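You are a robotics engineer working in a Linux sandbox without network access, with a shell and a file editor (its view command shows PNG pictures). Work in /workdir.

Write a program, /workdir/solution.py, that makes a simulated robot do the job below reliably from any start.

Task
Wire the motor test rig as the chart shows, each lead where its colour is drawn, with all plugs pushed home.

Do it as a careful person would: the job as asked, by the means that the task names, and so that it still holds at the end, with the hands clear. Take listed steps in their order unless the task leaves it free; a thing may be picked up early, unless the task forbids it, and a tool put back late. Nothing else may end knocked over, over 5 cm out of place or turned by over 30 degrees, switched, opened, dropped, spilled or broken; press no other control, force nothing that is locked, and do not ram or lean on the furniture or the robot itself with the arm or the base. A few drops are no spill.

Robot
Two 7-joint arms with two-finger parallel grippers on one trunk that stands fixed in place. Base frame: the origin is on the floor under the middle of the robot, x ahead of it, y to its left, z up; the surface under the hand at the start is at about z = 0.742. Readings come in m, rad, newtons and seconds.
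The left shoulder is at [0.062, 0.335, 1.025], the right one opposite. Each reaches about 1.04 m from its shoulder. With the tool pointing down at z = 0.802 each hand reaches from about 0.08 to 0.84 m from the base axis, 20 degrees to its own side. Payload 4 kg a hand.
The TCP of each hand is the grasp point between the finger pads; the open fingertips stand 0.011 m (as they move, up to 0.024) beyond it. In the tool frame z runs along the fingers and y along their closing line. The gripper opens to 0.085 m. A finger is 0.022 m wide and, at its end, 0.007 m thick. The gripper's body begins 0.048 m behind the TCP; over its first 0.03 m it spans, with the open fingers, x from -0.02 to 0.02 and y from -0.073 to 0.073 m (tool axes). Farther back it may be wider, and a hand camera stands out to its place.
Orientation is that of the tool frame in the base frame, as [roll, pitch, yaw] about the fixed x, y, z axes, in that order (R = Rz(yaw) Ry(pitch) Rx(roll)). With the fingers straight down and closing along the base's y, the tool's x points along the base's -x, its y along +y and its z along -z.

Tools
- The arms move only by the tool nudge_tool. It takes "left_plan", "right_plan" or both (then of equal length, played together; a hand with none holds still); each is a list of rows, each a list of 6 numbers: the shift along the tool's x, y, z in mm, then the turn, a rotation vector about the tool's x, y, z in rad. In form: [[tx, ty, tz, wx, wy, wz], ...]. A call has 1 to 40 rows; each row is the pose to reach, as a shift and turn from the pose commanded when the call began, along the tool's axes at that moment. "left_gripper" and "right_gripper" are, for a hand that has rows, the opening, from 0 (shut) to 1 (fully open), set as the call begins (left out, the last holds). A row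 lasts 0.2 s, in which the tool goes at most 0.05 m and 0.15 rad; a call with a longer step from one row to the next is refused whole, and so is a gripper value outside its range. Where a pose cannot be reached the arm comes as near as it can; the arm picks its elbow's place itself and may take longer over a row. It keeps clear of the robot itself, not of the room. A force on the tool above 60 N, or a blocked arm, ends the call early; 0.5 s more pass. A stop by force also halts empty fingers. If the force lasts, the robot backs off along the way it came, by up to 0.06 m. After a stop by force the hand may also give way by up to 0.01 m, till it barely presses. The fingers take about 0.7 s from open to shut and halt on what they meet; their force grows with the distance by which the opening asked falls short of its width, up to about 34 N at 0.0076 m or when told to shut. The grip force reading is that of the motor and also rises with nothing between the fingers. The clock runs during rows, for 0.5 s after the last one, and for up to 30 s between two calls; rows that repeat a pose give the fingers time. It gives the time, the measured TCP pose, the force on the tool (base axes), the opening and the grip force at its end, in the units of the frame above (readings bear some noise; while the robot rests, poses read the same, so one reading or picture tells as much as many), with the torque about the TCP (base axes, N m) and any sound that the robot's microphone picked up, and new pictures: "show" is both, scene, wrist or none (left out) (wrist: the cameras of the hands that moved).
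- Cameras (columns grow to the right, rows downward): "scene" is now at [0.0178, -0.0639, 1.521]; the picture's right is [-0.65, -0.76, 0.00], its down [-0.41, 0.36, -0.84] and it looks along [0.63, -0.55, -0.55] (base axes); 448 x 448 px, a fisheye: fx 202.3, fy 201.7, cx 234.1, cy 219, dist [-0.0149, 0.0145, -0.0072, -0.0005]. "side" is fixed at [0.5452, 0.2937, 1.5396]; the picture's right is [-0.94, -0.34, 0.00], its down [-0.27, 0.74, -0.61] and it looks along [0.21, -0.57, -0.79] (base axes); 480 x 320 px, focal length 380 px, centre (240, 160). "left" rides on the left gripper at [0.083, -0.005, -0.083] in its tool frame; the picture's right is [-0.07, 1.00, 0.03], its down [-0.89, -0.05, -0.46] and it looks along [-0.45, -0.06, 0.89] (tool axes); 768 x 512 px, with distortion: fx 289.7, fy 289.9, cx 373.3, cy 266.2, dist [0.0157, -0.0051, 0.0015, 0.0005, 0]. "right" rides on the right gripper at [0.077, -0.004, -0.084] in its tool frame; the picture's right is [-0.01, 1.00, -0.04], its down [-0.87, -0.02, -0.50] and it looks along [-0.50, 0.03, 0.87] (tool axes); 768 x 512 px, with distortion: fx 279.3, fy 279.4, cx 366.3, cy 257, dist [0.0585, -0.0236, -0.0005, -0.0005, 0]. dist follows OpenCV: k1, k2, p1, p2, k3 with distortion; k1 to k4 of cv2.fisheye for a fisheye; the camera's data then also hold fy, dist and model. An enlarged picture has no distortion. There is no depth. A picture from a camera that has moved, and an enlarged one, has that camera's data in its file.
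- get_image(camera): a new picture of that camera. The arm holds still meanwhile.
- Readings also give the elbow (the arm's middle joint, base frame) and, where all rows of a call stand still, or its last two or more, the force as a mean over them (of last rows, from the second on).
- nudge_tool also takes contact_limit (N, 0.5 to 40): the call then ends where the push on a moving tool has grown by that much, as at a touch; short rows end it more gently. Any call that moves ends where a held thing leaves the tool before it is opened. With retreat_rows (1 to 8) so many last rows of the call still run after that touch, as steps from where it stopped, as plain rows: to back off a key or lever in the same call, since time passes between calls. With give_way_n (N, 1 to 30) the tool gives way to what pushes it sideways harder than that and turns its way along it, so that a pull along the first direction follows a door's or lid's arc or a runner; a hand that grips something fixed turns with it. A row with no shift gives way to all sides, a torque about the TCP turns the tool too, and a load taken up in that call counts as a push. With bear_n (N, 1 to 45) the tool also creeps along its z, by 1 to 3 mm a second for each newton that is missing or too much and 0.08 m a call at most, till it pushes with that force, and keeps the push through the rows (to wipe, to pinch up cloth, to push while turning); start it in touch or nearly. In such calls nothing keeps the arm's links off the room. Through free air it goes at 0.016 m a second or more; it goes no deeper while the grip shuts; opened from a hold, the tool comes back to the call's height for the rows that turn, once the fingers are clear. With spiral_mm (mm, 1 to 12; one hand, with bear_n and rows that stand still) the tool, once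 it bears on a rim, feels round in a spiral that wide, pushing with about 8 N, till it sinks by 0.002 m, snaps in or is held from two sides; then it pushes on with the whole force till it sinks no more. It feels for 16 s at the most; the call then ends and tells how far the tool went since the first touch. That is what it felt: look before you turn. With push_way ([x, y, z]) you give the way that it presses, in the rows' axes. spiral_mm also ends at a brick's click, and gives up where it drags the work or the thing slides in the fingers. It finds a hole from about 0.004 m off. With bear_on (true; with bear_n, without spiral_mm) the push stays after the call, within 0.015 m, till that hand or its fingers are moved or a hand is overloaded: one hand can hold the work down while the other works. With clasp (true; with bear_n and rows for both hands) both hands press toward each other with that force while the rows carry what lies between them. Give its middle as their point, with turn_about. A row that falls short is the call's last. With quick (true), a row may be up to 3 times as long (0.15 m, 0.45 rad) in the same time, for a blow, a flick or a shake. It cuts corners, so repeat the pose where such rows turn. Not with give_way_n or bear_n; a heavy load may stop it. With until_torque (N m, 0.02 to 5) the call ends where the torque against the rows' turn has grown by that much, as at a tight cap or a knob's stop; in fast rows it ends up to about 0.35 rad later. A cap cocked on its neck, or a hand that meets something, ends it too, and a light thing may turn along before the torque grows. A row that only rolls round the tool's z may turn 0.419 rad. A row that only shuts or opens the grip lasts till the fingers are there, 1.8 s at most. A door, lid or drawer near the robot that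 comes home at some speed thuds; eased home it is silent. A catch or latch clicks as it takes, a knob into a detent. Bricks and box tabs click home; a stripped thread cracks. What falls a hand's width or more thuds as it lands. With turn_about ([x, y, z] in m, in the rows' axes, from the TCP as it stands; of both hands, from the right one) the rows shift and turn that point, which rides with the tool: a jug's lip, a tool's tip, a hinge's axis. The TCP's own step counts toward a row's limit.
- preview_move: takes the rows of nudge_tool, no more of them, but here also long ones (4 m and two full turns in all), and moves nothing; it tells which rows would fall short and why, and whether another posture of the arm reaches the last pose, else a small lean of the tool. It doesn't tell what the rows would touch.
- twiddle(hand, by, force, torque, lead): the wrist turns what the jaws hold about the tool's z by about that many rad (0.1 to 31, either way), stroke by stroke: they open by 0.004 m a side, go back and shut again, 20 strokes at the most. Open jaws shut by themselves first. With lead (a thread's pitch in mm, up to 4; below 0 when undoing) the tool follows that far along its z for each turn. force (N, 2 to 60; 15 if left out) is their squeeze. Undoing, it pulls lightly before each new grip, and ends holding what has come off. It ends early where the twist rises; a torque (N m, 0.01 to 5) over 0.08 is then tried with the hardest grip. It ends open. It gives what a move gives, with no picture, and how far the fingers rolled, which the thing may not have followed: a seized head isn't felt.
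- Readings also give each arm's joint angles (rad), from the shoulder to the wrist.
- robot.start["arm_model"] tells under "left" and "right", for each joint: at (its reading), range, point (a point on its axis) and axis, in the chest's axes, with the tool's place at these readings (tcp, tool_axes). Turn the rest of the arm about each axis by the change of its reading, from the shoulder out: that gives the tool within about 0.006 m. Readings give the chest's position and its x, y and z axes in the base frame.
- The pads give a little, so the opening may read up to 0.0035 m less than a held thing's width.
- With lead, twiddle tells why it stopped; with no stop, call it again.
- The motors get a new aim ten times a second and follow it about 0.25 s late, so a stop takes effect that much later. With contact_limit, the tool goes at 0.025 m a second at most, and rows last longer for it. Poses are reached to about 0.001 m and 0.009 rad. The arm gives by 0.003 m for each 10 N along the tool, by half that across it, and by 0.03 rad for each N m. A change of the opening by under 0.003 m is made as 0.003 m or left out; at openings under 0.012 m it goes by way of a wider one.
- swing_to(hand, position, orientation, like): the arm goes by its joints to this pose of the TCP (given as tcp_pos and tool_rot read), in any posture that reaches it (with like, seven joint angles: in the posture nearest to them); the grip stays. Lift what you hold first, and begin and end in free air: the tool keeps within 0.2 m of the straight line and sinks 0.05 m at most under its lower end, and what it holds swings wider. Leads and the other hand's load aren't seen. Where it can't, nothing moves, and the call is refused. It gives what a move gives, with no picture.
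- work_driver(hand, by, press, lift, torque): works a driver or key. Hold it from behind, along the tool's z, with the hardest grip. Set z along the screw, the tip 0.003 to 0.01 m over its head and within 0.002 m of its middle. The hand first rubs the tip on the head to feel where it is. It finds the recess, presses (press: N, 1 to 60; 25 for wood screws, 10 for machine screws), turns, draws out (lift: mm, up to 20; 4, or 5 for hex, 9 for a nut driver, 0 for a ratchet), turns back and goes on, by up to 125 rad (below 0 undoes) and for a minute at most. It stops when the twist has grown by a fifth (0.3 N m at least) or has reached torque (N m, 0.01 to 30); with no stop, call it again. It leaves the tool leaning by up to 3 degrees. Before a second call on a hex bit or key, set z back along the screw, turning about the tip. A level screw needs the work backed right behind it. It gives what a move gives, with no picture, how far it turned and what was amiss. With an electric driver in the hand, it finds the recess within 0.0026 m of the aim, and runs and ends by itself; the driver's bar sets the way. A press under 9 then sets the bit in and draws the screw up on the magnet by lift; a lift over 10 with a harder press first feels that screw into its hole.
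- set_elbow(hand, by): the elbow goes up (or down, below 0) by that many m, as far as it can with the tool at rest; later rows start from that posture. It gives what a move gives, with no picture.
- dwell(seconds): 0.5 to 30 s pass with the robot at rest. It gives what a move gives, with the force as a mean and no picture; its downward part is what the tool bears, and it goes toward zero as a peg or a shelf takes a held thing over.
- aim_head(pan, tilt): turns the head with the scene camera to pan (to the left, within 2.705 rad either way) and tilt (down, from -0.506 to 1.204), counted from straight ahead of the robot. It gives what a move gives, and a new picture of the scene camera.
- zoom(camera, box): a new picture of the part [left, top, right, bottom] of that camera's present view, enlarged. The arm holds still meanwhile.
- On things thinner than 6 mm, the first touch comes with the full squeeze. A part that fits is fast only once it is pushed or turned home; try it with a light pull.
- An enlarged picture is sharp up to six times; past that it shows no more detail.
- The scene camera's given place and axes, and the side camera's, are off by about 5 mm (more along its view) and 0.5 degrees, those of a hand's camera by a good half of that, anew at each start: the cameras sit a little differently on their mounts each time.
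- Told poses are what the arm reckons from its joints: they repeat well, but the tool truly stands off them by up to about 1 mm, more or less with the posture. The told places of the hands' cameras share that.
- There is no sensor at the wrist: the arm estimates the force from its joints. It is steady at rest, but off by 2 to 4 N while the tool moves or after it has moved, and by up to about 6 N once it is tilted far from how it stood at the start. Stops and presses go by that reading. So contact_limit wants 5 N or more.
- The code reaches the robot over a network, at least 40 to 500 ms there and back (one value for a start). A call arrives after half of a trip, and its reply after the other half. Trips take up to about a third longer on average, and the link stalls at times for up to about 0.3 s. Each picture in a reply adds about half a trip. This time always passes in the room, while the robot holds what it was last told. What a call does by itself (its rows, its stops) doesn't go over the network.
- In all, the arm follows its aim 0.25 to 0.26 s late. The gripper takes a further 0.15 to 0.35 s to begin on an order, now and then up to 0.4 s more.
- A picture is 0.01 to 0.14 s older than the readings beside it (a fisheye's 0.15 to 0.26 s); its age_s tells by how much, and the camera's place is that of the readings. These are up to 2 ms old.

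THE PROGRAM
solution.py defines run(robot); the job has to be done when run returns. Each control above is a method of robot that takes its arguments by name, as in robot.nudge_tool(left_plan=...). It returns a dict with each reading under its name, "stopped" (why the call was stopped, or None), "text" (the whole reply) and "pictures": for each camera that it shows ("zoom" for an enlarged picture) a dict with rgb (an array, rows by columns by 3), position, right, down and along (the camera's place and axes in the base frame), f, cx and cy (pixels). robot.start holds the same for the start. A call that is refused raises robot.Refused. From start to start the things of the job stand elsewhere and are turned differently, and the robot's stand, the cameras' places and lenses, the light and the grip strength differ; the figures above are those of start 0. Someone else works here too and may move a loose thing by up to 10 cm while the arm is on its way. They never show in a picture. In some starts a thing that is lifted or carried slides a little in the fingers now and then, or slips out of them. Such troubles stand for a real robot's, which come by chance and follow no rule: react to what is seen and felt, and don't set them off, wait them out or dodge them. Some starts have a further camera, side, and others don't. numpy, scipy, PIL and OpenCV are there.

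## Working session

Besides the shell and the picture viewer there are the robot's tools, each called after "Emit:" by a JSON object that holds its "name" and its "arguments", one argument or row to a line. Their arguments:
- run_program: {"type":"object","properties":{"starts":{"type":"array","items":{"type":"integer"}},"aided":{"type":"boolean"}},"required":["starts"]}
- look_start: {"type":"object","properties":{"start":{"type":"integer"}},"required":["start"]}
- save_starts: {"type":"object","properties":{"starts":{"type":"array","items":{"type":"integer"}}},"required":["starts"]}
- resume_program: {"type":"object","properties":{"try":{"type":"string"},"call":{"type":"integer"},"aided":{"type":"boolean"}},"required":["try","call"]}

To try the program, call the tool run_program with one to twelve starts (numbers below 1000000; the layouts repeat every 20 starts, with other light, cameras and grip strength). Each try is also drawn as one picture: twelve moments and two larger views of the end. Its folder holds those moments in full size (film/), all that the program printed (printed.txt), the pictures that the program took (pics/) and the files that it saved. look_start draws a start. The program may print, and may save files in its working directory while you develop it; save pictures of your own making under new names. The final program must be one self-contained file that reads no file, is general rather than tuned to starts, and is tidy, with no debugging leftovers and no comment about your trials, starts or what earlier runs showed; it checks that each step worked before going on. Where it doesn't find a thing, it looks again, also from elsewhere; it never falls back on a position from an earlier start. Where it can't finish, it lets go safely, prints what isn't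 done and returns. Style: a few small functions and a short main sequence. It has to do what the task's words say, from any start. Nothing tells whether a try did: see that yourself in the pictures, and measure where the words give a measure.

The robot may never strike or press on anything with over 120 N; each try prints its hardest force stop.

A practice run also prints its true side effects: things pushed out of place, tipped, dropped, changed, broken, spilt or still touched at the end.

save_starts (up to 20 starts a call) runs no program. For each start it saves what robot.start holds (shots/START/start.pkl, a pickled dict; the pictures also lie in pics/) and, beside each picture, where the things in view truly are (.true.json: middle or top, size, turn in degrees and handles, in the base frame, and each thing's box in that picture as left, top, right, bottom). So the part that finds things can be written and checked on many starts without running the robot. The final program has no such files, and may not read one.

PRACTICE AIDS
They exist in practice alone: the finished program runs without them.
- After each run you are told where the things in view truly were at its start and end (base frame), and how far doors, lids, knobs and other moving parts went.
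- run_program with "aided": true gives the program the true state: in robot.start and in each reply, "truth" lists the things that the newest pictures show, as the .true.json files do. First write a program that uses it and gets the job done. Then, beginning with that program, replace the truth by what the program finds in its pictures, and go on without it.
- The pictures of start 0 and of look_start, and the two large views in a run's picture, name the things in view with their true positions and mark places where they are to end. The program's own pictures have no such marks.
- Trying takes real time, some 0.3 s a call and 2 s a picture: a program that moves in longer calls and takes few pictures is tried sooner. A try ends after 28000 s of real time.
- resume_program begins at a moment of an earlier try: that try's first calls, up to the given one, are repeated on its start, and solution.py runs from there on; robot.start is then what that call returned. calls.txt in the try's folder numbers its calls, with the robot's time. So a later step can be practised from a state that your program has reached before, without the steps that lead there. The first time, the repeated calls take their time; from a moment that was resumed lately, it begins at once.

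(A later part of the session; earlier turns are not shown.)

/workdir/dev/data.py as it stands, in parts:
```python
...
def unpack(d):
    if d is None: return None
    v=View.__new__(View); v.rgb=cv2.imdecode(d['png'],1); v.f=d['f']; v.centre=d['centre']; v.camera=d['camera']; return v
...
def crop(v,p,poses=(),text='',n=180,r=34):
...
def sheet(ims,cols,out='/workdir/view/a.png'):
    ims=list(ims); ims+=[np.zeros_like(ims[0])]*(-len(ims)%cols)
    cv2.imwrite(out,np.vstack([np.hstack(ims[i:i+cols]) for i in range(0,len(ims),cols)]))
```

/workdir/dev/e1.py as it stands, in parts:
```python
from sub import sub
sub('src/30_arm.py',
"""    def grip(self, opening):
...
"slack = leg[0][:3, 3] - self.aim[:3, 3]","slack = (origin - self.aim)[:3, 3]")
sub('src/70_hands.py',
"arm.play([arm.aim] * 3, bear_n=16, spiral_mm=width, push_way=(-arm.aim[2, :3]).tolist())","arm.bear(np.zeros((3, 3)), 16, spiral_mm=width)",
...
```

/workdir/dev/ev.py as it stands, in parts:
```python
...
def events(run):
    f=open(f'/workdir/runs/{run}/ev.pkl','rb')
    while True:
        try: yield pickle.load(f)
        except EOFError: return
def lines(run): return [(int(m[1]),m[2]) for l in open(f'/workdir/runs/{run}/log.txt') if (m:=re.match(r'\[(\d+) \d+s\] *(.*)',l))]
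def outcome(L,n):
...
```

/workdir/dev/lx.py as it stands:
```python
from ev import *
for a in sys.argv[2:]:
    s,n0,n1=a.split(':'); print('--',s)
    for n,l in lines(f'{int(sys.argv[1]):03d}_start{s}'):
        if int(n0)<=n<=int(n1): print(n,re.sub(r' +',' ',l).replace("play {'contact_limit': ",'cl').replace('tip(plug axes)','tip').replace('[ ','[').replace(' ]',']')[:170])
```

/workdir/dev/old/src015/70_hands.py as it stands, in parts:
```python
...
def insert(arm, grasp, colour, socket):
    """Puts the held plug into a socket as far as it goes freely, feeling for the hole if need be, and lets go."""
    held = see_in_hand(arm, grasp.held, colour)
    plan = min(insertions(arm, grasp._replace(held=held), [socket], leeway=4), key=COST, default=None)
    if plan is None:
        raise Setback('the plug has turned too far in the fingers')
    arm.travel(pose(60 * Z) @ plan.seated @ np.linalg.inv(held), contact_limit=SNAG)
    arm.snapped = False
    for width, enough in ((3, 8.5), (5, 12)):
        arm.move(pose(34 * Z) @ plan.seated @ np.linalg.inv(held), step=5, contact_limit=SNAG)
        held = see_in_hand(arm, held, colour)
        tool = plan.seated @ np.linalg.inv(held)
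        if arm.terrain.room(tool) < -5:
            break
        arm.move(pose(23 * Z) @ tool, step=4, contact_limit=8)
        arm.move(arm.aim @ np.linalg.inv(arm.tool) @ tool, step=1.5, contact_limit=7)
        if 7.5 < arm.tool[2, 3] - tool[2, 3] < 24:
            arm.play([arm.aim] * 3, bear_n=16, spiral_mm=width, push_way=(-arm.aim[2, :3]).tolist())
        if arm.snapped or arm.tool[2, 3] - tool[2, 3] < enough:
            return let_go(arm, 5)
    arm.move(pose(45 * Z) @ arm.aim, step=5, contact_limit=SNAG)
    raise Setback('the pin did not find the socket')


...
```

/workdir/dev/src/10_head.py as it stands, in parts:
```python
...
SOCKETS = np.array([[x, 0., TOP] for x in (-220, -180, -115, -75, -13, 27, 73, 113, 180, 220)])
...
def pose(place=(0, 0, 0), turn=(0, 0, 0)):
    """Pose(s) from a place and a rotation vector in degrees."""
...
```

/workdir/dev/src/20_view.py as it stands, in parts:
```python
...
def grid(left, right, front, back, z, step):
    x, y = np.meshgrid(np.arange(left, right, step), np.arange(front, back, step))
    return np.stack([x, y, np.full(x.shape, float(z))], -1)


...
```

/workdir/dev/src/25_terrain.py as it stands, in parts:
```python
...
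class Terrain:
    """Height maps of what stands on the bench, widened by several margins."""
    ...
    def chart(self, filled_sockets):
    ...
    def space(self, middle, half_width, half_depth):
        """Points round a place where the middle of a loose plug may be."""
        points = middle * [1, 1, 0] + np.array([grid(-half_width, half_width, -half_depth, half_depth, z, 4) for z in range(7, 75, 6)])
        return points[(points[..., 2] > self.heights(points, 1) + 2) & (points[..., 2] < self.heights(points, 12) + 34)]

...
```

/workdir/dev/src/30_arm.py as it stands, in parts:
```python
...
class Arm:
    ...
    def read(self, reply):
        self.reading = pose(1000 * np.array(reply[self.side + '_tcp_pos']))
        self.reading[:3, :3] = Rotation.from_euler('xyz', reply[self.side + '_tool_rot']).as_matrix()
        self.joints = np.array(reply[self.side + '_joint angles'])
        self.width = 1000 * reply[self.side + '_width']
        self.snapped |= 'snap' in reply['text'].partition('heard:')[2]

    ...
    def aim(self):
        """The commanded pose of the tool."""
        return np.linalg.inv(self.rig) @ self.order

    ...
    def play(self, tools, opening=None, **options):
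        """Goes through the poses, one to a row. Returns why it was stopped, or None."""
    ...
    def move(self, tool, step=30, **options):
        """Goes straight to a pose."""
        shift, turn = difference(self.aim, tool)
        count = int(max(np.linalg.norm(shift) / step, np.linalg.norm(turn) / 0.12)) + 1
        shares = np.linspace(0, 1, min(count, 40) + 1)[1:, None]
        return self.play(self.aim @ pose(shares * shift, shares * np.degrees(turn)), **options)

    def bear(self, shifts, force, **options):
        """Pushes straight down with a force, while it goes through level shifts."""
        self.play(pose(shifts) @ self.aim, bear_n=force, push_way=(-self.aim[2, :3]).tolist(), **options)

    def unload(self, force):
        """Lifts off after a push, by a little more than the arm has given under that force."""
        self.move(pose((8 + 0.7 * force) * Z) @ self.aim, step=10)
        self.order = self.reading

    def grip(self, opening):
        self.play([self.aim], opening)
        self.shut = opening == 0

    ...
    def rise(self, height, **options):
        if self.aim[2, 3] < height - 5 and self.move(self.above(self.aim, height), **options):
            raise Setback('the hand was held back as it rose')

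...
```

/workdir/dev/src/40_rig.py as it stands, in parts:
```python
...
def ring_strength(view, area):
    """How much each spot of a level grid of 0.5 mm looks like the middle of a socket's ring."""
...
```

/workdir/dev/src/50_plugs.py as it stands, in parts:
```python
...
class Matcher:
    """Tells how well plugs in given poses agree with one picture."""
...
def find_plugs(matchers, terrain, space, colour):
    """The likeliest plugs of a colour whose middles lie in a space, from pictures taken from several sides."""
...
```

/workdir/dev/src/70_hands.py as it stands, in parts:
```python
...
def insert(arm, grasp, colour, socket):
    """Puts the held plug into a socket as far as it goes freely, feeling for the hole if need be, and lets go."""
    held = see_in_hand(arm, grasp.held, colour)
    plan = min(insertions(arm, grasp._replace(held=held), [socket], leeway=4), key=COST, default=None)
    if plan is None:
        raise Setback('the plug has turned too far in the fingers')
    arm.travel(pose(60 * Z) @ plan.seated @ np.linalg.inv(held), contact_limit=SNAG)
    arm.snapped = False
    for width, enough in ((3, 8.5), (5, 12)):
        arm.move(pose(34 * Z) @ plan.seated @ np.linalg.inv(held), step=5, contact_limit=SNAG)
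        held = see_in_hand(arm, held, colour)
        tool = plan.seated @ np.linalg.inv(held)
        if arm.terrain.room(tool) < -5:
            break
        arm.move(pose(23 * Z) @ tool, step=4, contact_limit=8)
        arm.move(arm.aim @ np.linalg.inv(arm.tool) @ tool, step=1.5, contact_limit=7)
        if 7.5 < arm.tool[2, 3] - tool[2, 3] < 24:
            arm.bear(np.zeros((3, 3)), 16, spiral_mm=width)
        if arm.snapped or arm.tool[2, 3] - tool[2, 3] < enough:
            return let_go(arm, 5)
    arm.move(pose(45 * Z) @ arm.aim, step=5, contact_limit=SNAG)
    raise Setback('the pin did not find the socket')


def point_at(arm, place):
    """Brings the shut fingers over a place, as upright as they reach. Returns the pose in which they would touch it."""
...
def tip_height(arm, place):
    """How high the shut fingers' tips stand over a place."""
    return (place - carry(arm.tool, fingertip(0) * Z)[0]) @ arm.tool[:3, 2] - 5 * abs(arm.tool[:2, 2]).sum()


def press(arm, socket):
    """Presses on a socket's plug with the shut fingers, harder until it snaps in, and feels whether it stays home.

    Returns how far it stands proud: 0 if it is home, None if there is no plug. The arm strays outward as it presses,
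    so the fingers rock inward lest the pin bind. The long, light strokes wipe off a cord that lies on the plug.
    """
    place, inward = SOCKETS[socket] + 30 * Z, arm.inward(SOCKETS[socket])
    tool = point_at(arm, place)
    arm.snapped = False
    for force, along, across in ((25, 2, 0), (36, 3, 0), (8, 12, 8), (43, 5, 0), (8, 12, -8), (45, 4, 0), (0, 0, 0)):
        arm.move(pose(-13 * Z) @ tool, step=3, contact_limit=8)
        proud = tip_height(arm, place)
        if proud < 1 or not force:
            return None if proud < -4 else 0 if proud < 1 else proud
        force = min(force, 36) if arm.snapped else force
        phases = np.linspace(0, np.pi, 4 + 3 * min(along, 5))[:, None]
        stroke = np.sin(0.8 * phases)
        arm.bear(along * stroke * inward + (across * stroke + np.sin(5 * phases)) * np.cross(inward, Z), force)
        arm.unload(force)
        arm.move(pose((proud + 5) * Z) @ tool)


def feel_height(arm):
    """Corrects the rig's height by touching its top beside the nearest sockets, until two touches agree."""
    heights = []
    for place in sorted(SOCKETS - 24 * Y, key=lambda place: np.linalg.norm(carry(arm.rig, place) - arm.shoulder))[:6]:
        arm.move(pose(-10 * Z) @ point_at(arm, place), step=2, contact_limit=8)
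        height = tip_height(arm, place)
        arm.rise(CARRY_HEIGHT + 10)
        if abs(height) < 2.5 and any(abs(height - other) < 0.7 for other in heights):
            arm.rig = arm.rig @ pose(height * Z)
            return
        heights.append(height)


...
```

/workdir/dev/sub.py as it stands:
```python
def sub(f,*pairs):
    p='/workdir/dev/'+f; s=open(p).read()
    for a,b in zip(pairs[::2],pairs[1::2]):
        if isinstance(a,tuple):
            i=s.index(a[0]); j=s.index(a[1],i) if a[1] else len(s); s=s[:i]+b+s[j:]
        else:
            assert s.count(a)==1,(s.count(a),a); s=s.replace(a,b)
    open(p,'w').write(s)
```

View /workdir/view/a.png

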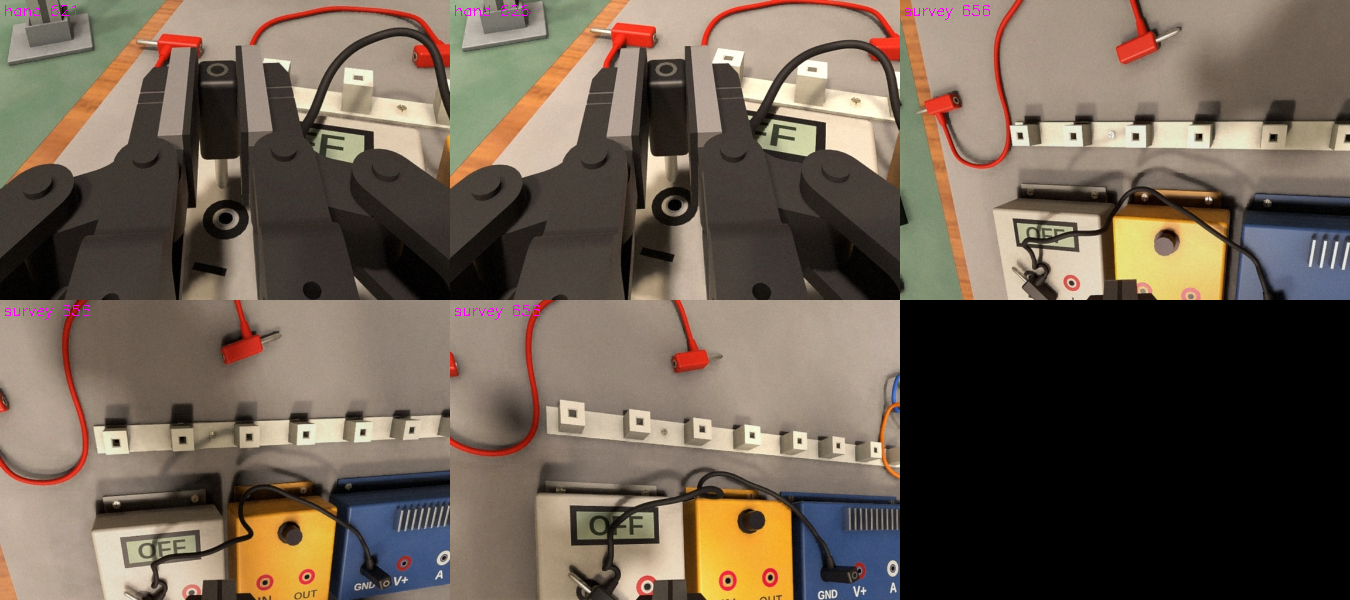

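```bash
cd /workdir/dev; cat > b2.py <<'EOF'
import re
def test(job):
    arm = job.arm; arm.shut = True
    arm.move(pose(30 * Z) @ arm.aim); arm.order = arm.reading
    first = [1]
    for socket in (8, 5):
        place, inward = SOCKETS[socket] + 30 * Z, arm.inward(SOCKETS[socket]); side = np.cross(inward, Z)
        tool = point_at(arm, place)
        for style in 'CDEBAF' if socket == 8 else 'CA':
            out = []
            for i in range(5):
                arm.move(pose(-13 * Z) @ tool, step=3, contact_limit=8); h = tip_height(arm, place)
                ph = np.linspace(0, np.pi, 16)[:, None]; s = np.linspace(0, 1, 13)[1:, None]; way = (-arm.aim[2, :3]).tolist(); t = _S['t']
                if style == 'A': r = arm.play(pose(4 * np.sin(0.8 * ph) * inward + np.sin(5 * ph) * side) @ arm.aim, bear_n=36, push_way=way)
                if style == 'F': r = arm.play(pose(4 * np.sin(0.8 * ph) * inward + np.sin(5 * ph) * side) @ arm.aim, bear_n=45, push_way=way)
                if style == 'B': r = arm.play([arm.aim] * 16, bear_n=36, push_way=way)
                if style == 'C': r = arm.play(pose(s * (3 * inward - 24 * Z)) @ arm.aim)
                if style == 'D': r = arm.play(pose(s * (4 * inward - 32 * Z)) @ arm.aim)
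                if style == 'E': r = arm.play(pose(s * (4 * inward - 32 * Z)) @ arm.aim, contact_limit=36)
                m = re.search(r'limit at (\d+)', r or '')
                out.append(f"{h:.1f}>{tip_height(arm, place):.1f} F{arm.force[2]:.0f}/{(arm.force @ arm.rig[:3, :3]) @ inward:.0f}" + (f' STOP{m[1]}' if m else ' t' if r else '') + ' snap' * ('snap' in _S['text']))
                if m and first: first.pop(); print(r)
                arm.unload(45); arm.move(pose(7 * Z) @ tool)
            print(socket, style, ' | '.join(out))
        arm.rise(140)
EOF
OMP_NUM_THREADS=1 python3 mkres.py 015_start113 b2.py; cd ..; python3 -c "import solution"
```

```text
(no output)
```

Emit:
{"name": "resume_program", "arguments": {
  "try": "015_start113",
  "call": 432
}}

```text
start 113: the program ran to its end; ended at 1270 s after 175 calls; force stops 1, the hardest at 60 N; side effects: none; picture: runs/018_start113/film.png
truly, at the start (base frame, m): black lead middle [0.726, -0.196, 0.748]; black plug middle [0.693, -0.089, 0.746], turned -150.0 degrees; black plug middle [0.785, -0.151, 0.746], turned 121.0 degrees; red lead middle [0.696, 0.028, 0.759]; red plug middle [0.688, 0.029, 0.747], turned -11.0 degrees; red plug middle [0.689, 0.073, 0.748], turned -144.0 degrees; orange lead middle [0.765, -0.041, 0.752]; orange plug middle [0.75, 0.06, 0.747], turned 64.0 degrees; orange plug middle [0.688, -0.181, 0.75], turned -172.0 degrees; yellow lead middle [0.718, -0.42, 0.752]; yellow plug middle [0.676, -0.47, 0.746], turned 177.0 degrees; yellow plug middle [0.767, -0.498, 0.746], turned -71.0 degrees; blue lead middle [0.783, -0.408, 0.747]; blue plug middle [0.819, -0.454, 0.746], turned -174.0 degrees; blue plug middle [0.724, -0.361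, 0.749], turned 180.0 degrees; crossbar middle [0.59, 0.483, 0.75], turned -96.0 degrees
truly, at the end (base frame, m): black lead middle [0.667, -0.1, 0.772]; black plug middle [0.609, -0.193, 0.786], turned -115.0 degrees; black plug middle [0.607, 0.015, 0.786], turned -109.0 degrees; red lead middle [0.623, -0.097, 0.791]; red plug middle [0.608, -0.09, 0.786], turned -112.0 degrees; red plug middle [0.607, -0.026, 0.786], turned -128.0 degrees; orange lead middle [0.674, -0.186, 0.79]; orange plug middle [0.608, -0.131, 0.786], turned -122.0 degrees; orange plug middle [0.61, -0.231, 0.786], turned -89.0 degrees; yellow lead middle [0.691, -0.395, 0.771]; yellow plug middle [0.612, -0.386, 0.789], turned -118.0 degrees; yellow plug middle [0.765, -0.498, 0.746], turned 20.0 degrees; blue lead middle [0.778, -0.411, 0.746]; blue plug middle [0.819, -0.454, 0.746], turned -4.0 degrees; blue plug middle [0.715, -0.359, 0.748], turned -141.0 degrees; crossbar middle [0.59, 0.483, 0.75], turned -96.0 degrees
8 C 5.7>2.0 F31/0 snap | 3.7>1.9 F32/1 | 3.5>1.9 F36/5 | 3.5>-0.1 F35/6 | 2.4>-0.1 F36/6
8 D 2.3>0.0 F48/7 | 2.6>0.1 F47/7 | 2.5>-0.1 F49/8 | 0.7>-0.2 F50/9 | 0.8>0.1 F49/9
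8 E 2.3>2.1 F6/-1 t | 2.2>1.1 F5/1 t | 2.3>3.1 F5/1 t | 3.1>2.3 F6/-1 t | 3.7>2.6 F6/-0 t
8 B 2.3>1.0 F36/11 | 2.6>0.9 F36/11 | 2.8>1.2 F34/9 | 2.7>1.1 F36/9 | 2.8>1.2 F37/8
8 A 2.7>0.8 F36/6 | 2.6>0.2 F37/6 | 2.6>0.7 F36/6 | 2.7>1.0 F37/6 | 2.4>1.0 F37/8
8 F 2.7>0.7 F45/9 | 2.8>0.6 F46/10 | 2.4>0.7 F46/9 | 2.6>0.7 F45/9 | 2.4>0.0 F46/9
5 C 0.1>-0.2 F39/7 | -0.1>-0.4 F39/7 | -0.1>-0.4 F38/7 | 0.0>-0.3 F39/5 | 0.1>-0.2 F39/5
5 A -0.3>-0.6 F35/5 | -0.1>-0.3 F37/7 | 0.1>-0.2 F37/6 | -0.0>-0.3 F37/6 | -0.0>-0.3 F38/7
sim 1270 real 416 cpu 2
```

```bash
cd /workdir/dev; cat > t44.py <<'EOF'
# first touch heights of insertions, with ring offsets seen in the in-hand picture
from ev import *
T=[]
for r in sum((runs(n) for n in sys.argv[1:]),[]):
    L=lines(r); o=[]
    for e in events(r):
        if e['kind']=='plan': cur=e['socket']; k=0
        if e['kind']=='hand':
            k+=1
            if k!=2: continue
            v=unpack(e['views'][0]); v.camera=e['tool']@v.camera
            G=SOCKETS[cur]+grid(-16,16,-16,16,0,0.5); s=ring_strength(v,G); near=np.linalg.norm(G-SOCKETS[cur],axis=2)<4.5; m=s[near].max(); w=np.maximum(s*near-0.7*m,0)
            d=(G*w[...,None]).sum((0,1))/w.sum()-SOCKETS[cur]
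            t=[l for n,l in L if n==e['n']+2 and "'contact_limit': 7" in l]
            h=float(re.search(r' d \[([^\]]*)\]',t[0])[1].split()[2]) if t else 0
            F=np.float64(re.search(r' F \[([^\]]*)\]',t[0])[1].split()) if t else 0*Z
            o.append(f"{cur}:{h:.0f}"+(f"({d[0]:.1f},{d[1]:.1f})" if m>0.3 else ''))
    print(r[9:],' '.join(o))
EOF
OMP_NUM_THREADS=1 python3 t44.py 15 17
```

```text
101 4:4(0.9,0.4) 0:4(-0.6,0.1) 5:4(-0.5,0.0) 3:16(-0.0,-0.1) 8:16(-0.5,-0.8) 6:10(0.7,0.3) 9:13(-0.4,-1.1) 7:16(2.8,-2.6) 1:4(-0.3,1.4) 2:4(0.7,0.2)
102 0:7(0.4,-0.3) 4:4(-3.2,-0.4) 9:6(-0.8,0.5) 7:8(0.5,0.8) 5:4(-0.7,-0.3) 3:6(-3.6,1.4) 1:0(-0.4,-0.4) 2:4(0.2,3.9) 8:5(-1.2,0.4) 6:8(0.1,1.0)
104 0:11(0.1,0.6) 4:10(0.4,0.4) 3:17(0.2,0.1) 5:12(0.1,0.4) 8:11(0.5,-0.1) 6:11(0.3,-0.2) 7:12(1.0,-0.2) 7:50(0.7,-1.1) 7:51 7:51 7:53(1.4,-1.2) 7:52 7:52 7:51(-1.6,1.7) 9:13(1.9,1.6)
105 0:0(0.2,0.1) 4:13(0.0,0.2) 0:17(0.0,0.2) 5:3(0.2,-1.0) 3:6(0.1,0.2) 8:10(0.5,-0.4) 6:3(-0.4,-1.1) 2:16(-0.5,-0.2) 1:5(-0.5,-0.4) 9:11(-0.2,-0.5) 7:10(-0.4,-0.4) 9:11(0.9,-0.8)
107 5:12(-0.7,-0.8) 3:13(0.1,0.1) 0:12(-0.6,0.2) 0:12(0.9,-3.1) 4:13(0.0,-0.0) 1:18(-0.0,0.2) 2:12(0.1,0.1) 8:9(-0.4,-0.4) 6:15(0.0,-0.3) 6:22(0.2,-0.0) 9:15(-0.2,-1.9) 7:12(0.8,-1.5)
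110 6:0(0.1,0.0) 8:0(-0.8,-1.8) 0:4(-0.4,-0.6) 4:0(-0.5,-0.4) 9:0(-0.2,0.5) 7:3(-0.0,-2.2) 2:0(-0.8,-0.0) 1:0(-0.3,0.3) 5:11(-0.6,0.2) 3:4(-0.2,0.3) 5:19(0.3,0.1)
112 2:8(1.9,-0.3) 1:13(2.9,2.2) 4:10(0.3,0.1) 0:12(0.1,0.1) 5:10(-0.2,-1.3) 3:10(0.4,-0.1) 8:10(0.1,-0.9) 6:6(0.4,-0.1) 9:11(-0.1,-0.2) 7:17(3.8,0.0) 7:17(3.0,1.5) 7:5(-1.0,0.6) 1:9(0.0,-0.0)
113 4:4(0.3,0.4) 0:5(0.5,0.4) 1:4(0.1,0.6) 2:4(1.6,-1.7) 5:5(0.2,0.2) 3:5(0.2,0.1) 8:6(0.3,-0.3) 6:3(0.4,0.1) 9:6(0.0,0.0) 7:8(0.1,-0.1)
116 9:0(-0.2,0.3) 7:2(-0.1,-0.1) 3:15(0.2,-0.3) 5:0(0.1,-0.2) 1:16(0.5,0.5) 2:19(-0.2,0.1) 2:18(0.1,-3.2) 8:0(0.8,-0.2) 6:4(-0.3,0.1) 4:3(-2.1,-0.7) 0:0(-0.5,-0.6)
117 0:4(0.1,0.7) 4:21(-0.1,0.7) 1:4(-0.1,0.6) 2:20(-1.4,1.5) 3:6(-0.0,0.0) 5:0(0.3,0.2) 5:0(-0.4,-0.1) 9:10(-0.3,0.3) 7:5(-0.0,0.3) 8:4(-0.2,-0.8) 6:4(-0.6,-0.4)
118 4:13(-0.4,-0.4) 0:17(0.5,1.3) 5:12(0.1,0.3) 3:0(0.4,0.5) 3:16(0.4,0.3) 1:14(0.5,0.6) 2:11(0.5,0.6) 8:11(0.0,-0.6) 6:13(-0.2,-0.3) 9:10(-0.2,0.2) 7:18(-1.0,-0.7)
119 7:16(-0.3,0.1) 9:0(0.0,-0.2) 9:10(-0.4,0.3) 0:12(-0.0,-0.4) 4:10(0.1,-0.2) 5:12(0.1,0.0) 3:15(0.2,-0.8) 8:12(1.4,0.5) 6:12(0.7,0.4) 1:14(-0.2,-0.2) 2:12(0.2,-0.3)
104 0:12(0.1,0.4) 0:18(0.0,-0.2) 4:12(0.0,0.5) 6:11(1.2,0.2) 8:11(0.3,0.5) 3:12(-0.0,0.3) 3:13(0.1,0.3) 5:10(-0.0,0.1) 7:17(0.0,0.5) 9:17(0.9,-2.6) 9:10 9:12(0.9,-0.2) 1:9(0.1,0.2) 1:17(0.6,-1.1) 2:12(0.3,0.3)
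107 4:0(-0.4,1.1) 4:0(0.4,1.1) 4:13(-0.6,1.3) 4:13(-0.9,2.1) 4:12(0.3,-0.4) 0:12(-0.6,2.3) 0:12(0.1,1.5) 0:17(1.1,0.6) 5:11(-0.2,0.9) 3:12(0.4,-3.9) 8:8(-0.6,0.3) 8:17(-0.1,0.4) 7:9(0.0,0.0) 9:12(0.1,0.1) 7:13(0.1,1.1) 1:16(-0.6,1.6) 1:12(-0.1,1.4)
113 5:15(0.5,0.5) 5:7(0.5,0.5) 5:18(2.4,-0.1) 3:5(0.5,0.5) 0:5(0.5,0.8) 4:19 4:0(1.5,-1.1) 1:0(0.4,0.4) 2:0(0.3,0.2) 1:3(0.5,-0.1) 9:9(0.2,0.1) 7:5(1.3,2.9) 8:16(-0.2,-0.5) 8:5(0.2,-0.6) 8:4(-1.1,-0.6) 8:4(-0.8,0.1) 6:5(-0.0,-0.5)
118 2:11(-0.6,-2.1) 2:14(-2.3,1.0) 1:20(0.6,-2.3) 0:20(-1.2,0.5) 4:15(0.1,0.5) 4:13(-0.5,1.0) 9:11(-0.7,-0.7) 9:12(-0.5,0.9) 7:13(-0.2,0.6) 8:11(-0.4,-0.1) 6:13(1.2,2.3) 6:13(0.8,-2.3) 8:18(-0.0,0.5) 5:13(-0.1,-0.0) 5:14(-0.2,0.1) 5:12(-0.1,0.0) 3:13(0.0,0.5)
```

```bash
cd /workdir/dev; cat > e3.py <<'EOF'
from sub import sub
sub('src/30_arm.py',("    def bear(","    def grip("),"",
"        self.width = 1000","        self.push = reply[self.side + '_wrist_force'][2]\n        self.width = 1000")
sub('src/70_hands.py',
"arm.bear(np.zeros((3, 3)), 16, spiral_mm=width)","arm.play([arm.aim] * 3, bear_n=16, spiral_mm=width, push_way=(-arm.aim[2, :3]).tolist())",
("def press(arm","def feel_height"),'''def push_in(arm, place):
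    """Loads the plug under the fingers little by little till it snaps in; only lightly while it could still tip over.

    The arm strays outward under load, so it is led inward, and it rocks from side to side lest the pin bind.
    """
    start, inward = arm.aim, arm.inward(place)
    for step in range(1, 10):
        aside = 1.5 * (-1) ** step * np.cross(inward, Z)
        stopped = arm.move(pose(step * (inward - 5 * Z) + aside) @ start, step=1.5)
        proud = tip_height(arm, place)
        if stopped or arm.snapped or proud < 0.3 or arm.push > np.interp(proud, (2, 3, 6.5, 9), (22, 43, 43, 15)):
            return


def press(arm, socket):
    """Presses a socket's plug in with the shut fingers and feels whether it stays home, wiping off cords that lie on it.

    Returns how far it stands proud: 0 if it is home, None if there is no plug.
    """
    place, inward = SOCKETS[socket] + 30 * Z, arm.inward(SOCKETS[socket])
    tool = point_at(arm, place)
    arm.snapped = False
    for wipe in (0, 9, -9, 0, None):
        arm.move(pose(-13 * Z) @ tool, step=3, contact_limit=8)
        proud = tip_height(arm, place)
        if proud < 1 or wipe is None:
            return None if proud < -4 else 0 if proud < 1 else proud
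        if wipe:
            arm.move(pose(13 * inward + wipe * np.cross(inward, Z) - 3 * Z) @ arm.aim, step=4)
        elif not arm.snapped:
            push_in(arm, place)
        arm.move(pose((proud + 6) * Z) @ tool, step=8)


''')
EOF
python3 e3.py; sh build.sh dev/dbg.py; cat vw.py; python3 lx.py 17 104:960:1125 | grep -v "swing\|OUT\|REFU" | cut -c1-170
```

```text
# show views of the events at/after given calls: run start:n[:view] ...
from ev import *
T=[]
for a in sys.argv[2:]:
    s,n,*k=a.split(':')
    e=next(e for e in events(f'{int(sys.argv[1]):03d}_start{s}') if e['n']>=int(n) and e['views'])
    for i in (map(int,k[0]) if k else range(len(e['views']))):
        im=bgr(unpack(e['views'][i]).rgb); im=cv2.resize(im,(600,400),interpolation=cv2.INTER_AREA); cv2.putText(im,f"{s} {e['n']} {e['kind']}",(4,16),0,0.5,(255,0,255),2); T.append(im)
sheet(T,min(3,len(T)))
-- 104
962 in hand 0.94 d [-0.1 -0.2 -0.4] tip [-1.3 0.2 -0.1] slant -71.4 -68.3 w 11.9
964 cl7} TOUCH at [213.6 -20. 73.8] d [-0.1 1.5 10.5] F [2. 2.7 0.6] w 11.9
965 play {'bear_n': 16, 'spiral_mm': 3} SANK at [213.2 -21. 67.6] d [-0.4 -1. -6.2] F [0.5 0.8 1.2] w 11.9
974 PRESS 9 None h -13.8 False
981 SURVEY [162. 110. 0.] 
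987 SURVEY [-88. 110. 0.] 
993 SURVEY [-338. 110. 0.] 
1000 SURVEY [162. 250. 0.] 
1007 SURVEY [-88. 250. 0.] 
1013 SURVEY [-338. 250. 0.] 
1026 SURVEY [162. -35. 0.] 
1033 SURVEY [-88. -35. 0.] 
1053 SETBACK there is no way to a pose < locate scan look_round look travel
1056 SURVEY [-338. -35. 0.] 
1056 SETBACK no blue plug was found < attempt _advance advance plan locate
1063 SURVEY [131. 110. 0.] blue 0.67 [98 82 9] | blue 0.05 [4 22 47]
1070 scan [98. 82. 9.] blue 0.94 | blue 0.06
1070 INSPECT left blue 0.94 at [97.9 81.6 8.3] pin [-0.9 -0.4 0.1] sl [-0.4 0.9 -0.3] moved 1
1070 plan 6.8 grasp 2.6 o41 sq0 slant 106.5 z [0. 0. -1.] socket None None
1080 picked w 32.0 miss [0.3 0. -0.6] F [0.3 0.6 -3.5]
1086 cl14} TOUCH at [37.6 126.7 100.7] d [25.1 -54.5 15.7] F [1.2 -3.7 -2.] w 32.0
1087 SETBACK the hand was held up on its way < wire attempt _advance advance lay_down travel
1092 REJECT 7
1104 INSPECT left blue 1.00 at [113. 0. 55.] pin [0. -0. -1.] sl [1. 0.1 0.] PULL moved 95
1104 plan 5.7 grasp 0.5 o20 sq1 slant -2.2 z [0. 0. -1.] socket None None
1113 picked w 11.9 miss [-0.4 0. -0.9] F [15.1 -3.2 -23.9]
1114 cl14} TOUCH at [112.4 0.3 76.2] d [-0.1 0.4 -48.8] F [3. 3.4 -3.1] w 11.9
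1114 SETBACK the hand was held back as it rose < <genexpr> wire_all wire attempt _advance advance rise
1115 cl14} TOUCH at [111.8 2.1 76.3] d [60.4 -73.1 -34.4] F [3.8 2. -0.4] w 11.9
1116 SETBACK the hand was held up on its way < wire attempt _advance advance lay_down travel
1124 cl8} TOUCH at [113.4 0.1 94.5] d [0.4 0.1 13.7] F [0. 0.5 -0.1] w 0.0
1124 PRESS 7 0 h 0.7 False
```

```bash
cd /workdir/dev; export OMP_NUM_THREADS=1; python3 lx.py 17 107:657:730 107:1170:1260 113:1295:1420 113:1470:1560| grep -v "swing\|OUT\|REFU\|cl8\|PRESS . 0" | cut -c1-150; python3 vw.py 17 104:981:01 104:1063:0 113:1313:01 107:1181:0
```

```text
-- 107
662 SURVEY [-391. 110. 0.] 
669 SURVEY [109. 110. 0.] 
676 SURVEY [359. 110. 0.] 
682 SURVEY [-141. 250. 0.] 
688 SURVEY [-391. 250. 0.] 
699 SURVEY [109. 250. 0.] 
711 SURVEY [359. 250. 0.] 
718 SURVEY [-141. -35. 0.] black 0.63 [-209 -10 46]
725 scan [-209. -10. 46.] black 0.90 | black 0.17
725 INSPECT right black 0.90 at [-209.4 -9.5 46.1] pin [-0.7 0.7 -0.] sl [0.7 0.7 -0.1] moved 0
725 plan 1.9 grasp 0.9 o21 sq1 slant -78.1 z [-0.1 0.1 -1.] socket 0 [-0.8 0.6]
-- 107
1175 scan [6. 93. 5.] blue 0.77 | yellow 0.25 | blue 0.07
1181 SURVEY [150. 110. 0.] yellow 0.39 [32 106 19]
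1187 scan [32. 106. 19.] blue 0.64 | yellow 0.26 | blue 0.10
1193 SURVEY [-100. 110. 0.] 
1199 SURVEY [-350. 110. 0.] 
1207 SURVEY [150. 250. 0.] 
1213 SURVEY [-100. 250. 0.] 
1219 SURVEY [-350. 250. 0.] 
1228 SURVEY [150. -35. 0.] 
1235 SURVEY [-100. -35. 0.] 
1242 SURVEY [-350. -35. 0.] 
1242 SETBACK no yellow plug was found < attempt _advance advance plan locate
1252 scan [77. 96. 11.] blue 0.83 | yellow 0.31 | blue 0.28
1252 INSPECT right blue 0.83 at [77.6 95.9 12.4] pin [-0.8 0.4 -0.3] sl [0.1 0.7 0.7] moved 1
1252 plan 4.4 grasp 2.2 o24 sq1 slant -55.2 z [-0.3 -0.1 -0.9] socket 7 [-0.6 0.8]
-- 113
1295 in hand 0.29 d [1. -0.4 0.2] tip [-0.6 -1.7 -1.] slant -83.2 -80.7 w 12.1
1297 cl7} TOUCH at [85.9 -20.9 75.1] d [-0.9 -0.3 5.4] F [1.6 3.3 3.7] w 12.1
1306 PRESS 6 None h -13.1 False
1313 SURVEY [107. 110. 0.] 
1319 SURVEY [-143. 110. 0.] 
1326 SURVEY [357. 110. 0.] 
1333 SURVEY [-393. 110. 0.] 
1341 SURVEY [107. 250. 0.] 
1350 SURVEY [-143. 250. 0.] 
1362 SURVEY [357. 250. 0.] 
1370 SURVEY [-393. 250. 0.] 
1376 scan [-128. -19. 44.] yellow 0.13 | yellow 0.11 | yellow 0.09
1384 SURVEY [107. -35. 0.] yellow 0.07 [205 -96 6] | yellow 0.06 [109 -96 4]
1390 scan [-130. -21. 44.] yellow 0.05
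1398 SURVEY [-143. -35. 0.] 
1410 SURVEY [357. -35. 0.] 
1418 SURVEY [-393. -35. 0.] 
-- 113
1488 SURVEY [90. 110. 0.] 
1494 SURVEY [-160. 110. 0.] 
1501 SURVEY [340. 110. 0.] 
1508 SURVEY [90. 250. 0.] 
1514 SURVEY [-160. 250. 0.] 
1525 scan [271. -96. 6.] yellow 0.18 | yellow 0.09
1536 scan [320. -96. 4.] yellow 0.11
1544 SURVEY [340. 250. 0.] 
1551 scan [186. -97. 5.] yellow 0.19 | yellow 0.14
1553 SETBACK end < _run_module_as_main _run_code <module> run attempt <lambda>
1560 END real 4689 cpu 356
```

View /workdir/view/a.png

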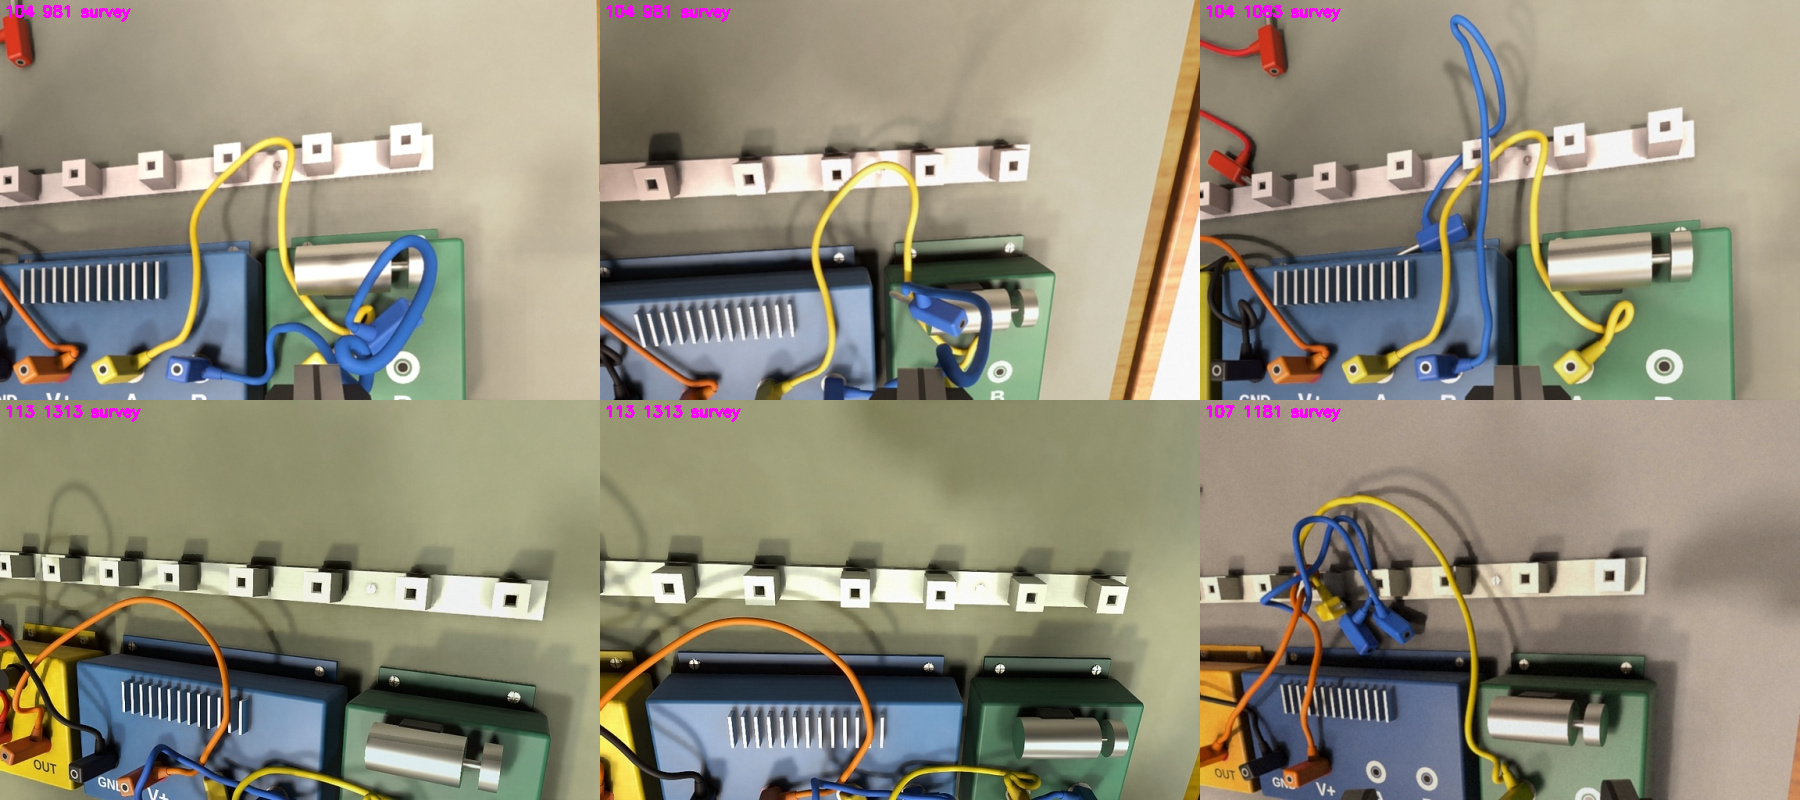

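```bash
cd /workdir/dev; export OMP_NUM_THREADS=1; python3 - <<'EOF'
from ev import *
T=[]
for e in events('017_start113'):
    if e['n']==1295 and e['kind']=='hand':
        v=unpack(e['views'][0]); v.camera=e['tool']@v.camera; T.append(crop(v,SOCKETS[6]+22*Z,[],'hand',330,55))
    if e['n']==1384 and e['views']:
        V=[unpack(d) for d in e['views']]; p=np.array([90,-26,46.]); M=[Matcher(v,e['grey'],p) for v in V]; Tn=Terrain(); Tn.chart({0,1,2,3,4,5,7,8,9})
        F=find_plugs(M,Tn,Tn.space(p,60,50),3); print([(round(f.fit,2),f.pose[:3,3].round()) for f in F])
        T+=[crop(v,p,[],'',330,60) for v in V]
sheet(T,4)
EOF
```

```text
[(np.float64(0.28), array([79., -5., 48.]))]
```

View /workdir/view/a.png

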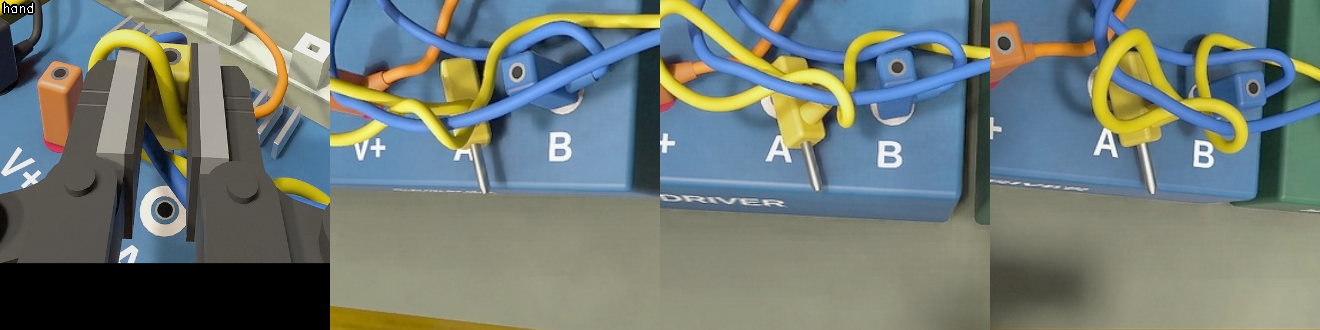

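```bash
cd /workdir/dev; cat > t45.py <<'EOF'
# pinches against the sleeve's direction
from ev import *
bad={('015',s,k) for s,k in (('101',5),('105',8),('105',9),('107',9),('107',0),('112',7),('113',8),('119',3),('104',7))}
chart=np.array([0,1,1,2,0,2,3,4,3,4]); R=[]
ang=lambda a,b: round(np.degrees(np.angle(complex(*b[:2])/complex(*a[:2]))))
for r in sum((runs(n) for n in sys.argv[1:]),[]):
    L=lines(r); last={}; E=[e for e in events(r) if e['kind'] in('inspect','plan')]
    for i,e in enumerate(E):
        if e['kind']=='inspect': ins=e
        elif e['socket'] is not None:
            k=e['socket']; t=outcome(L,e['n']); m=re.search(rf'P{k}:([^:]*)',t)
            if not m or m[1]=='None' or 'laid' in t: continue
            l=[l for n,l in L if n==e['n'] and l.startswith('plan')][0]; sl=np.float64(re.search(r'socket \d \[(.*)\]',l)[1].split())
            P=ins['plug'][0]; o=[j for j in range(10) if chart[j]==chart[k] and j!=k][0]; second=o in ins['filled']
            nxt=[f['plug'][0][:3,3] for f in E[i:] if f['kind']=='inspect' and f['plug'][1]==chart[k] and np.linalg.norm(f['plug'][0][:2,3]-SOCKETS[k,:2])>20]
            other=SOCKETS[o] if second or not nxt else nxt[0]
            q=dict(r=r[9:],k=k,second=second,a=ang(sl,other-SOCKETS[k]),b=ang(sl,P[:3,3]-SOCKETS[k]),c=ang(P[:3,0],sl),t=ang(Y,sl),d=round(np.linalg.norm(other-SOCKETS[k])),pick=P[:2,3].round().tolist(),bad=0<float(m[1])<6); R.append(q); last[k]=q
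    for k,q in last.items(): q['bad']|=(r[:3],r[9:],k) in bad
for q in R:
    if q['bad']: print(q)
for f in 'abct': print(f,[(sum(q['bad'] for q in R if a<=abs(q[f])<a+30),sum(a<=abs(q[f])<a+30 for q in R)) for a in range(0,180,30)])
EOF
OMP_NUM_THREADS=1 python3 t45.py 15 17
```

```text
{'r': '101', 'k': 5, 'second': False, 'a': 51, 'b': 66, 'c': -158, 't': -18, 'd': 160, 'pick': [-100.0, 115.0], 'bad': True}
{'r': '104', 'k': 7, 'second': False, 'a': -33, 'b': -5, 'c': 19, 't': 29, 'd': 147, 'pick': [34.0, 177.0], 'bad': True}
{'r': '105', 'k': 8, 'second': False, 'a': 80, 'b': 57, 'c': 158, 't': -18, 'd': 203, 'pick': [98.0, 105.0], 'bad': True}
{'r': '105', 'k': 9, 'second': True, 'a': 119, 'b': -155, 'c': -144, 't': -29, 'd': 107, 'pick': [215.0, -66.0], 'bad': True}
{'r': '107', 'k': 0, 'second': False, 'a': 70, 'b': 4, 'c': -176, 't': -11, 'd': 79, 'pick': [-195.0, 181.0], 'bad': True}
{'r': '107', 'k': 9, 'second': False, 'a': 87, 'b': 155, 'c': -8, 't': -90, 'd': 87, 'pick': [100.0, 56.0], 'bad': True}
{'r': '112', 'k': 7, 'second': True, 'a': -53, 'b': 7, 'c': -51, 't': -37, 'd': 107, 'pick': [208.0, 166.0], 'bad': True}
{'r': '113', 'k': 8, 'second': False, 'a': -21, 'b': -35, 'c': 152, 't': -18, 'd': 197, 'pick': [276.0, 72.0], 'bad': True}
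{'r': '119', 'k': 3, 'second': True, 'a': -61, 'b': 19, 'c': -119, 't': -29, 'd': 102, 'pick': [-42.0, 180.0], 'bad': True}
{'r': '107', 'k': 7, 'second': False, 'a': -78, 'b': -17, 'c': 44, 't': 37, 'd': 220, 'pick': [78.0, 96.0], 'bad': True}
{'r': '113', 'k': 8, 'second': False, 'a': -23, 'b': -26, 'c': -76, 't': 0, 'd': 172, 'pick': [261.0, 162.0], 'bad': True}
{'r': '113', 'k': 8, 'second': False, 'a': -38, 'b': -34, 'c': 74, 't': 11, 'd': 186, 'pick': [246.0, 155.0], 'bad': True}
a [(2, 46), (4, 42), (5, 39), (1, 28), (0, 11), (0, 7)]
b [(6, 77), (3, 51), (1, 26), (0, 10), (0, 5), (2, 4)]
c [(2, 30), (2, 18), (2, 28), (1, 21), (1, 37), (4, 39)]
t [(9, 106), (2, 37), (0, 22), (1, 7), (0, 1), (0, 0)]
```

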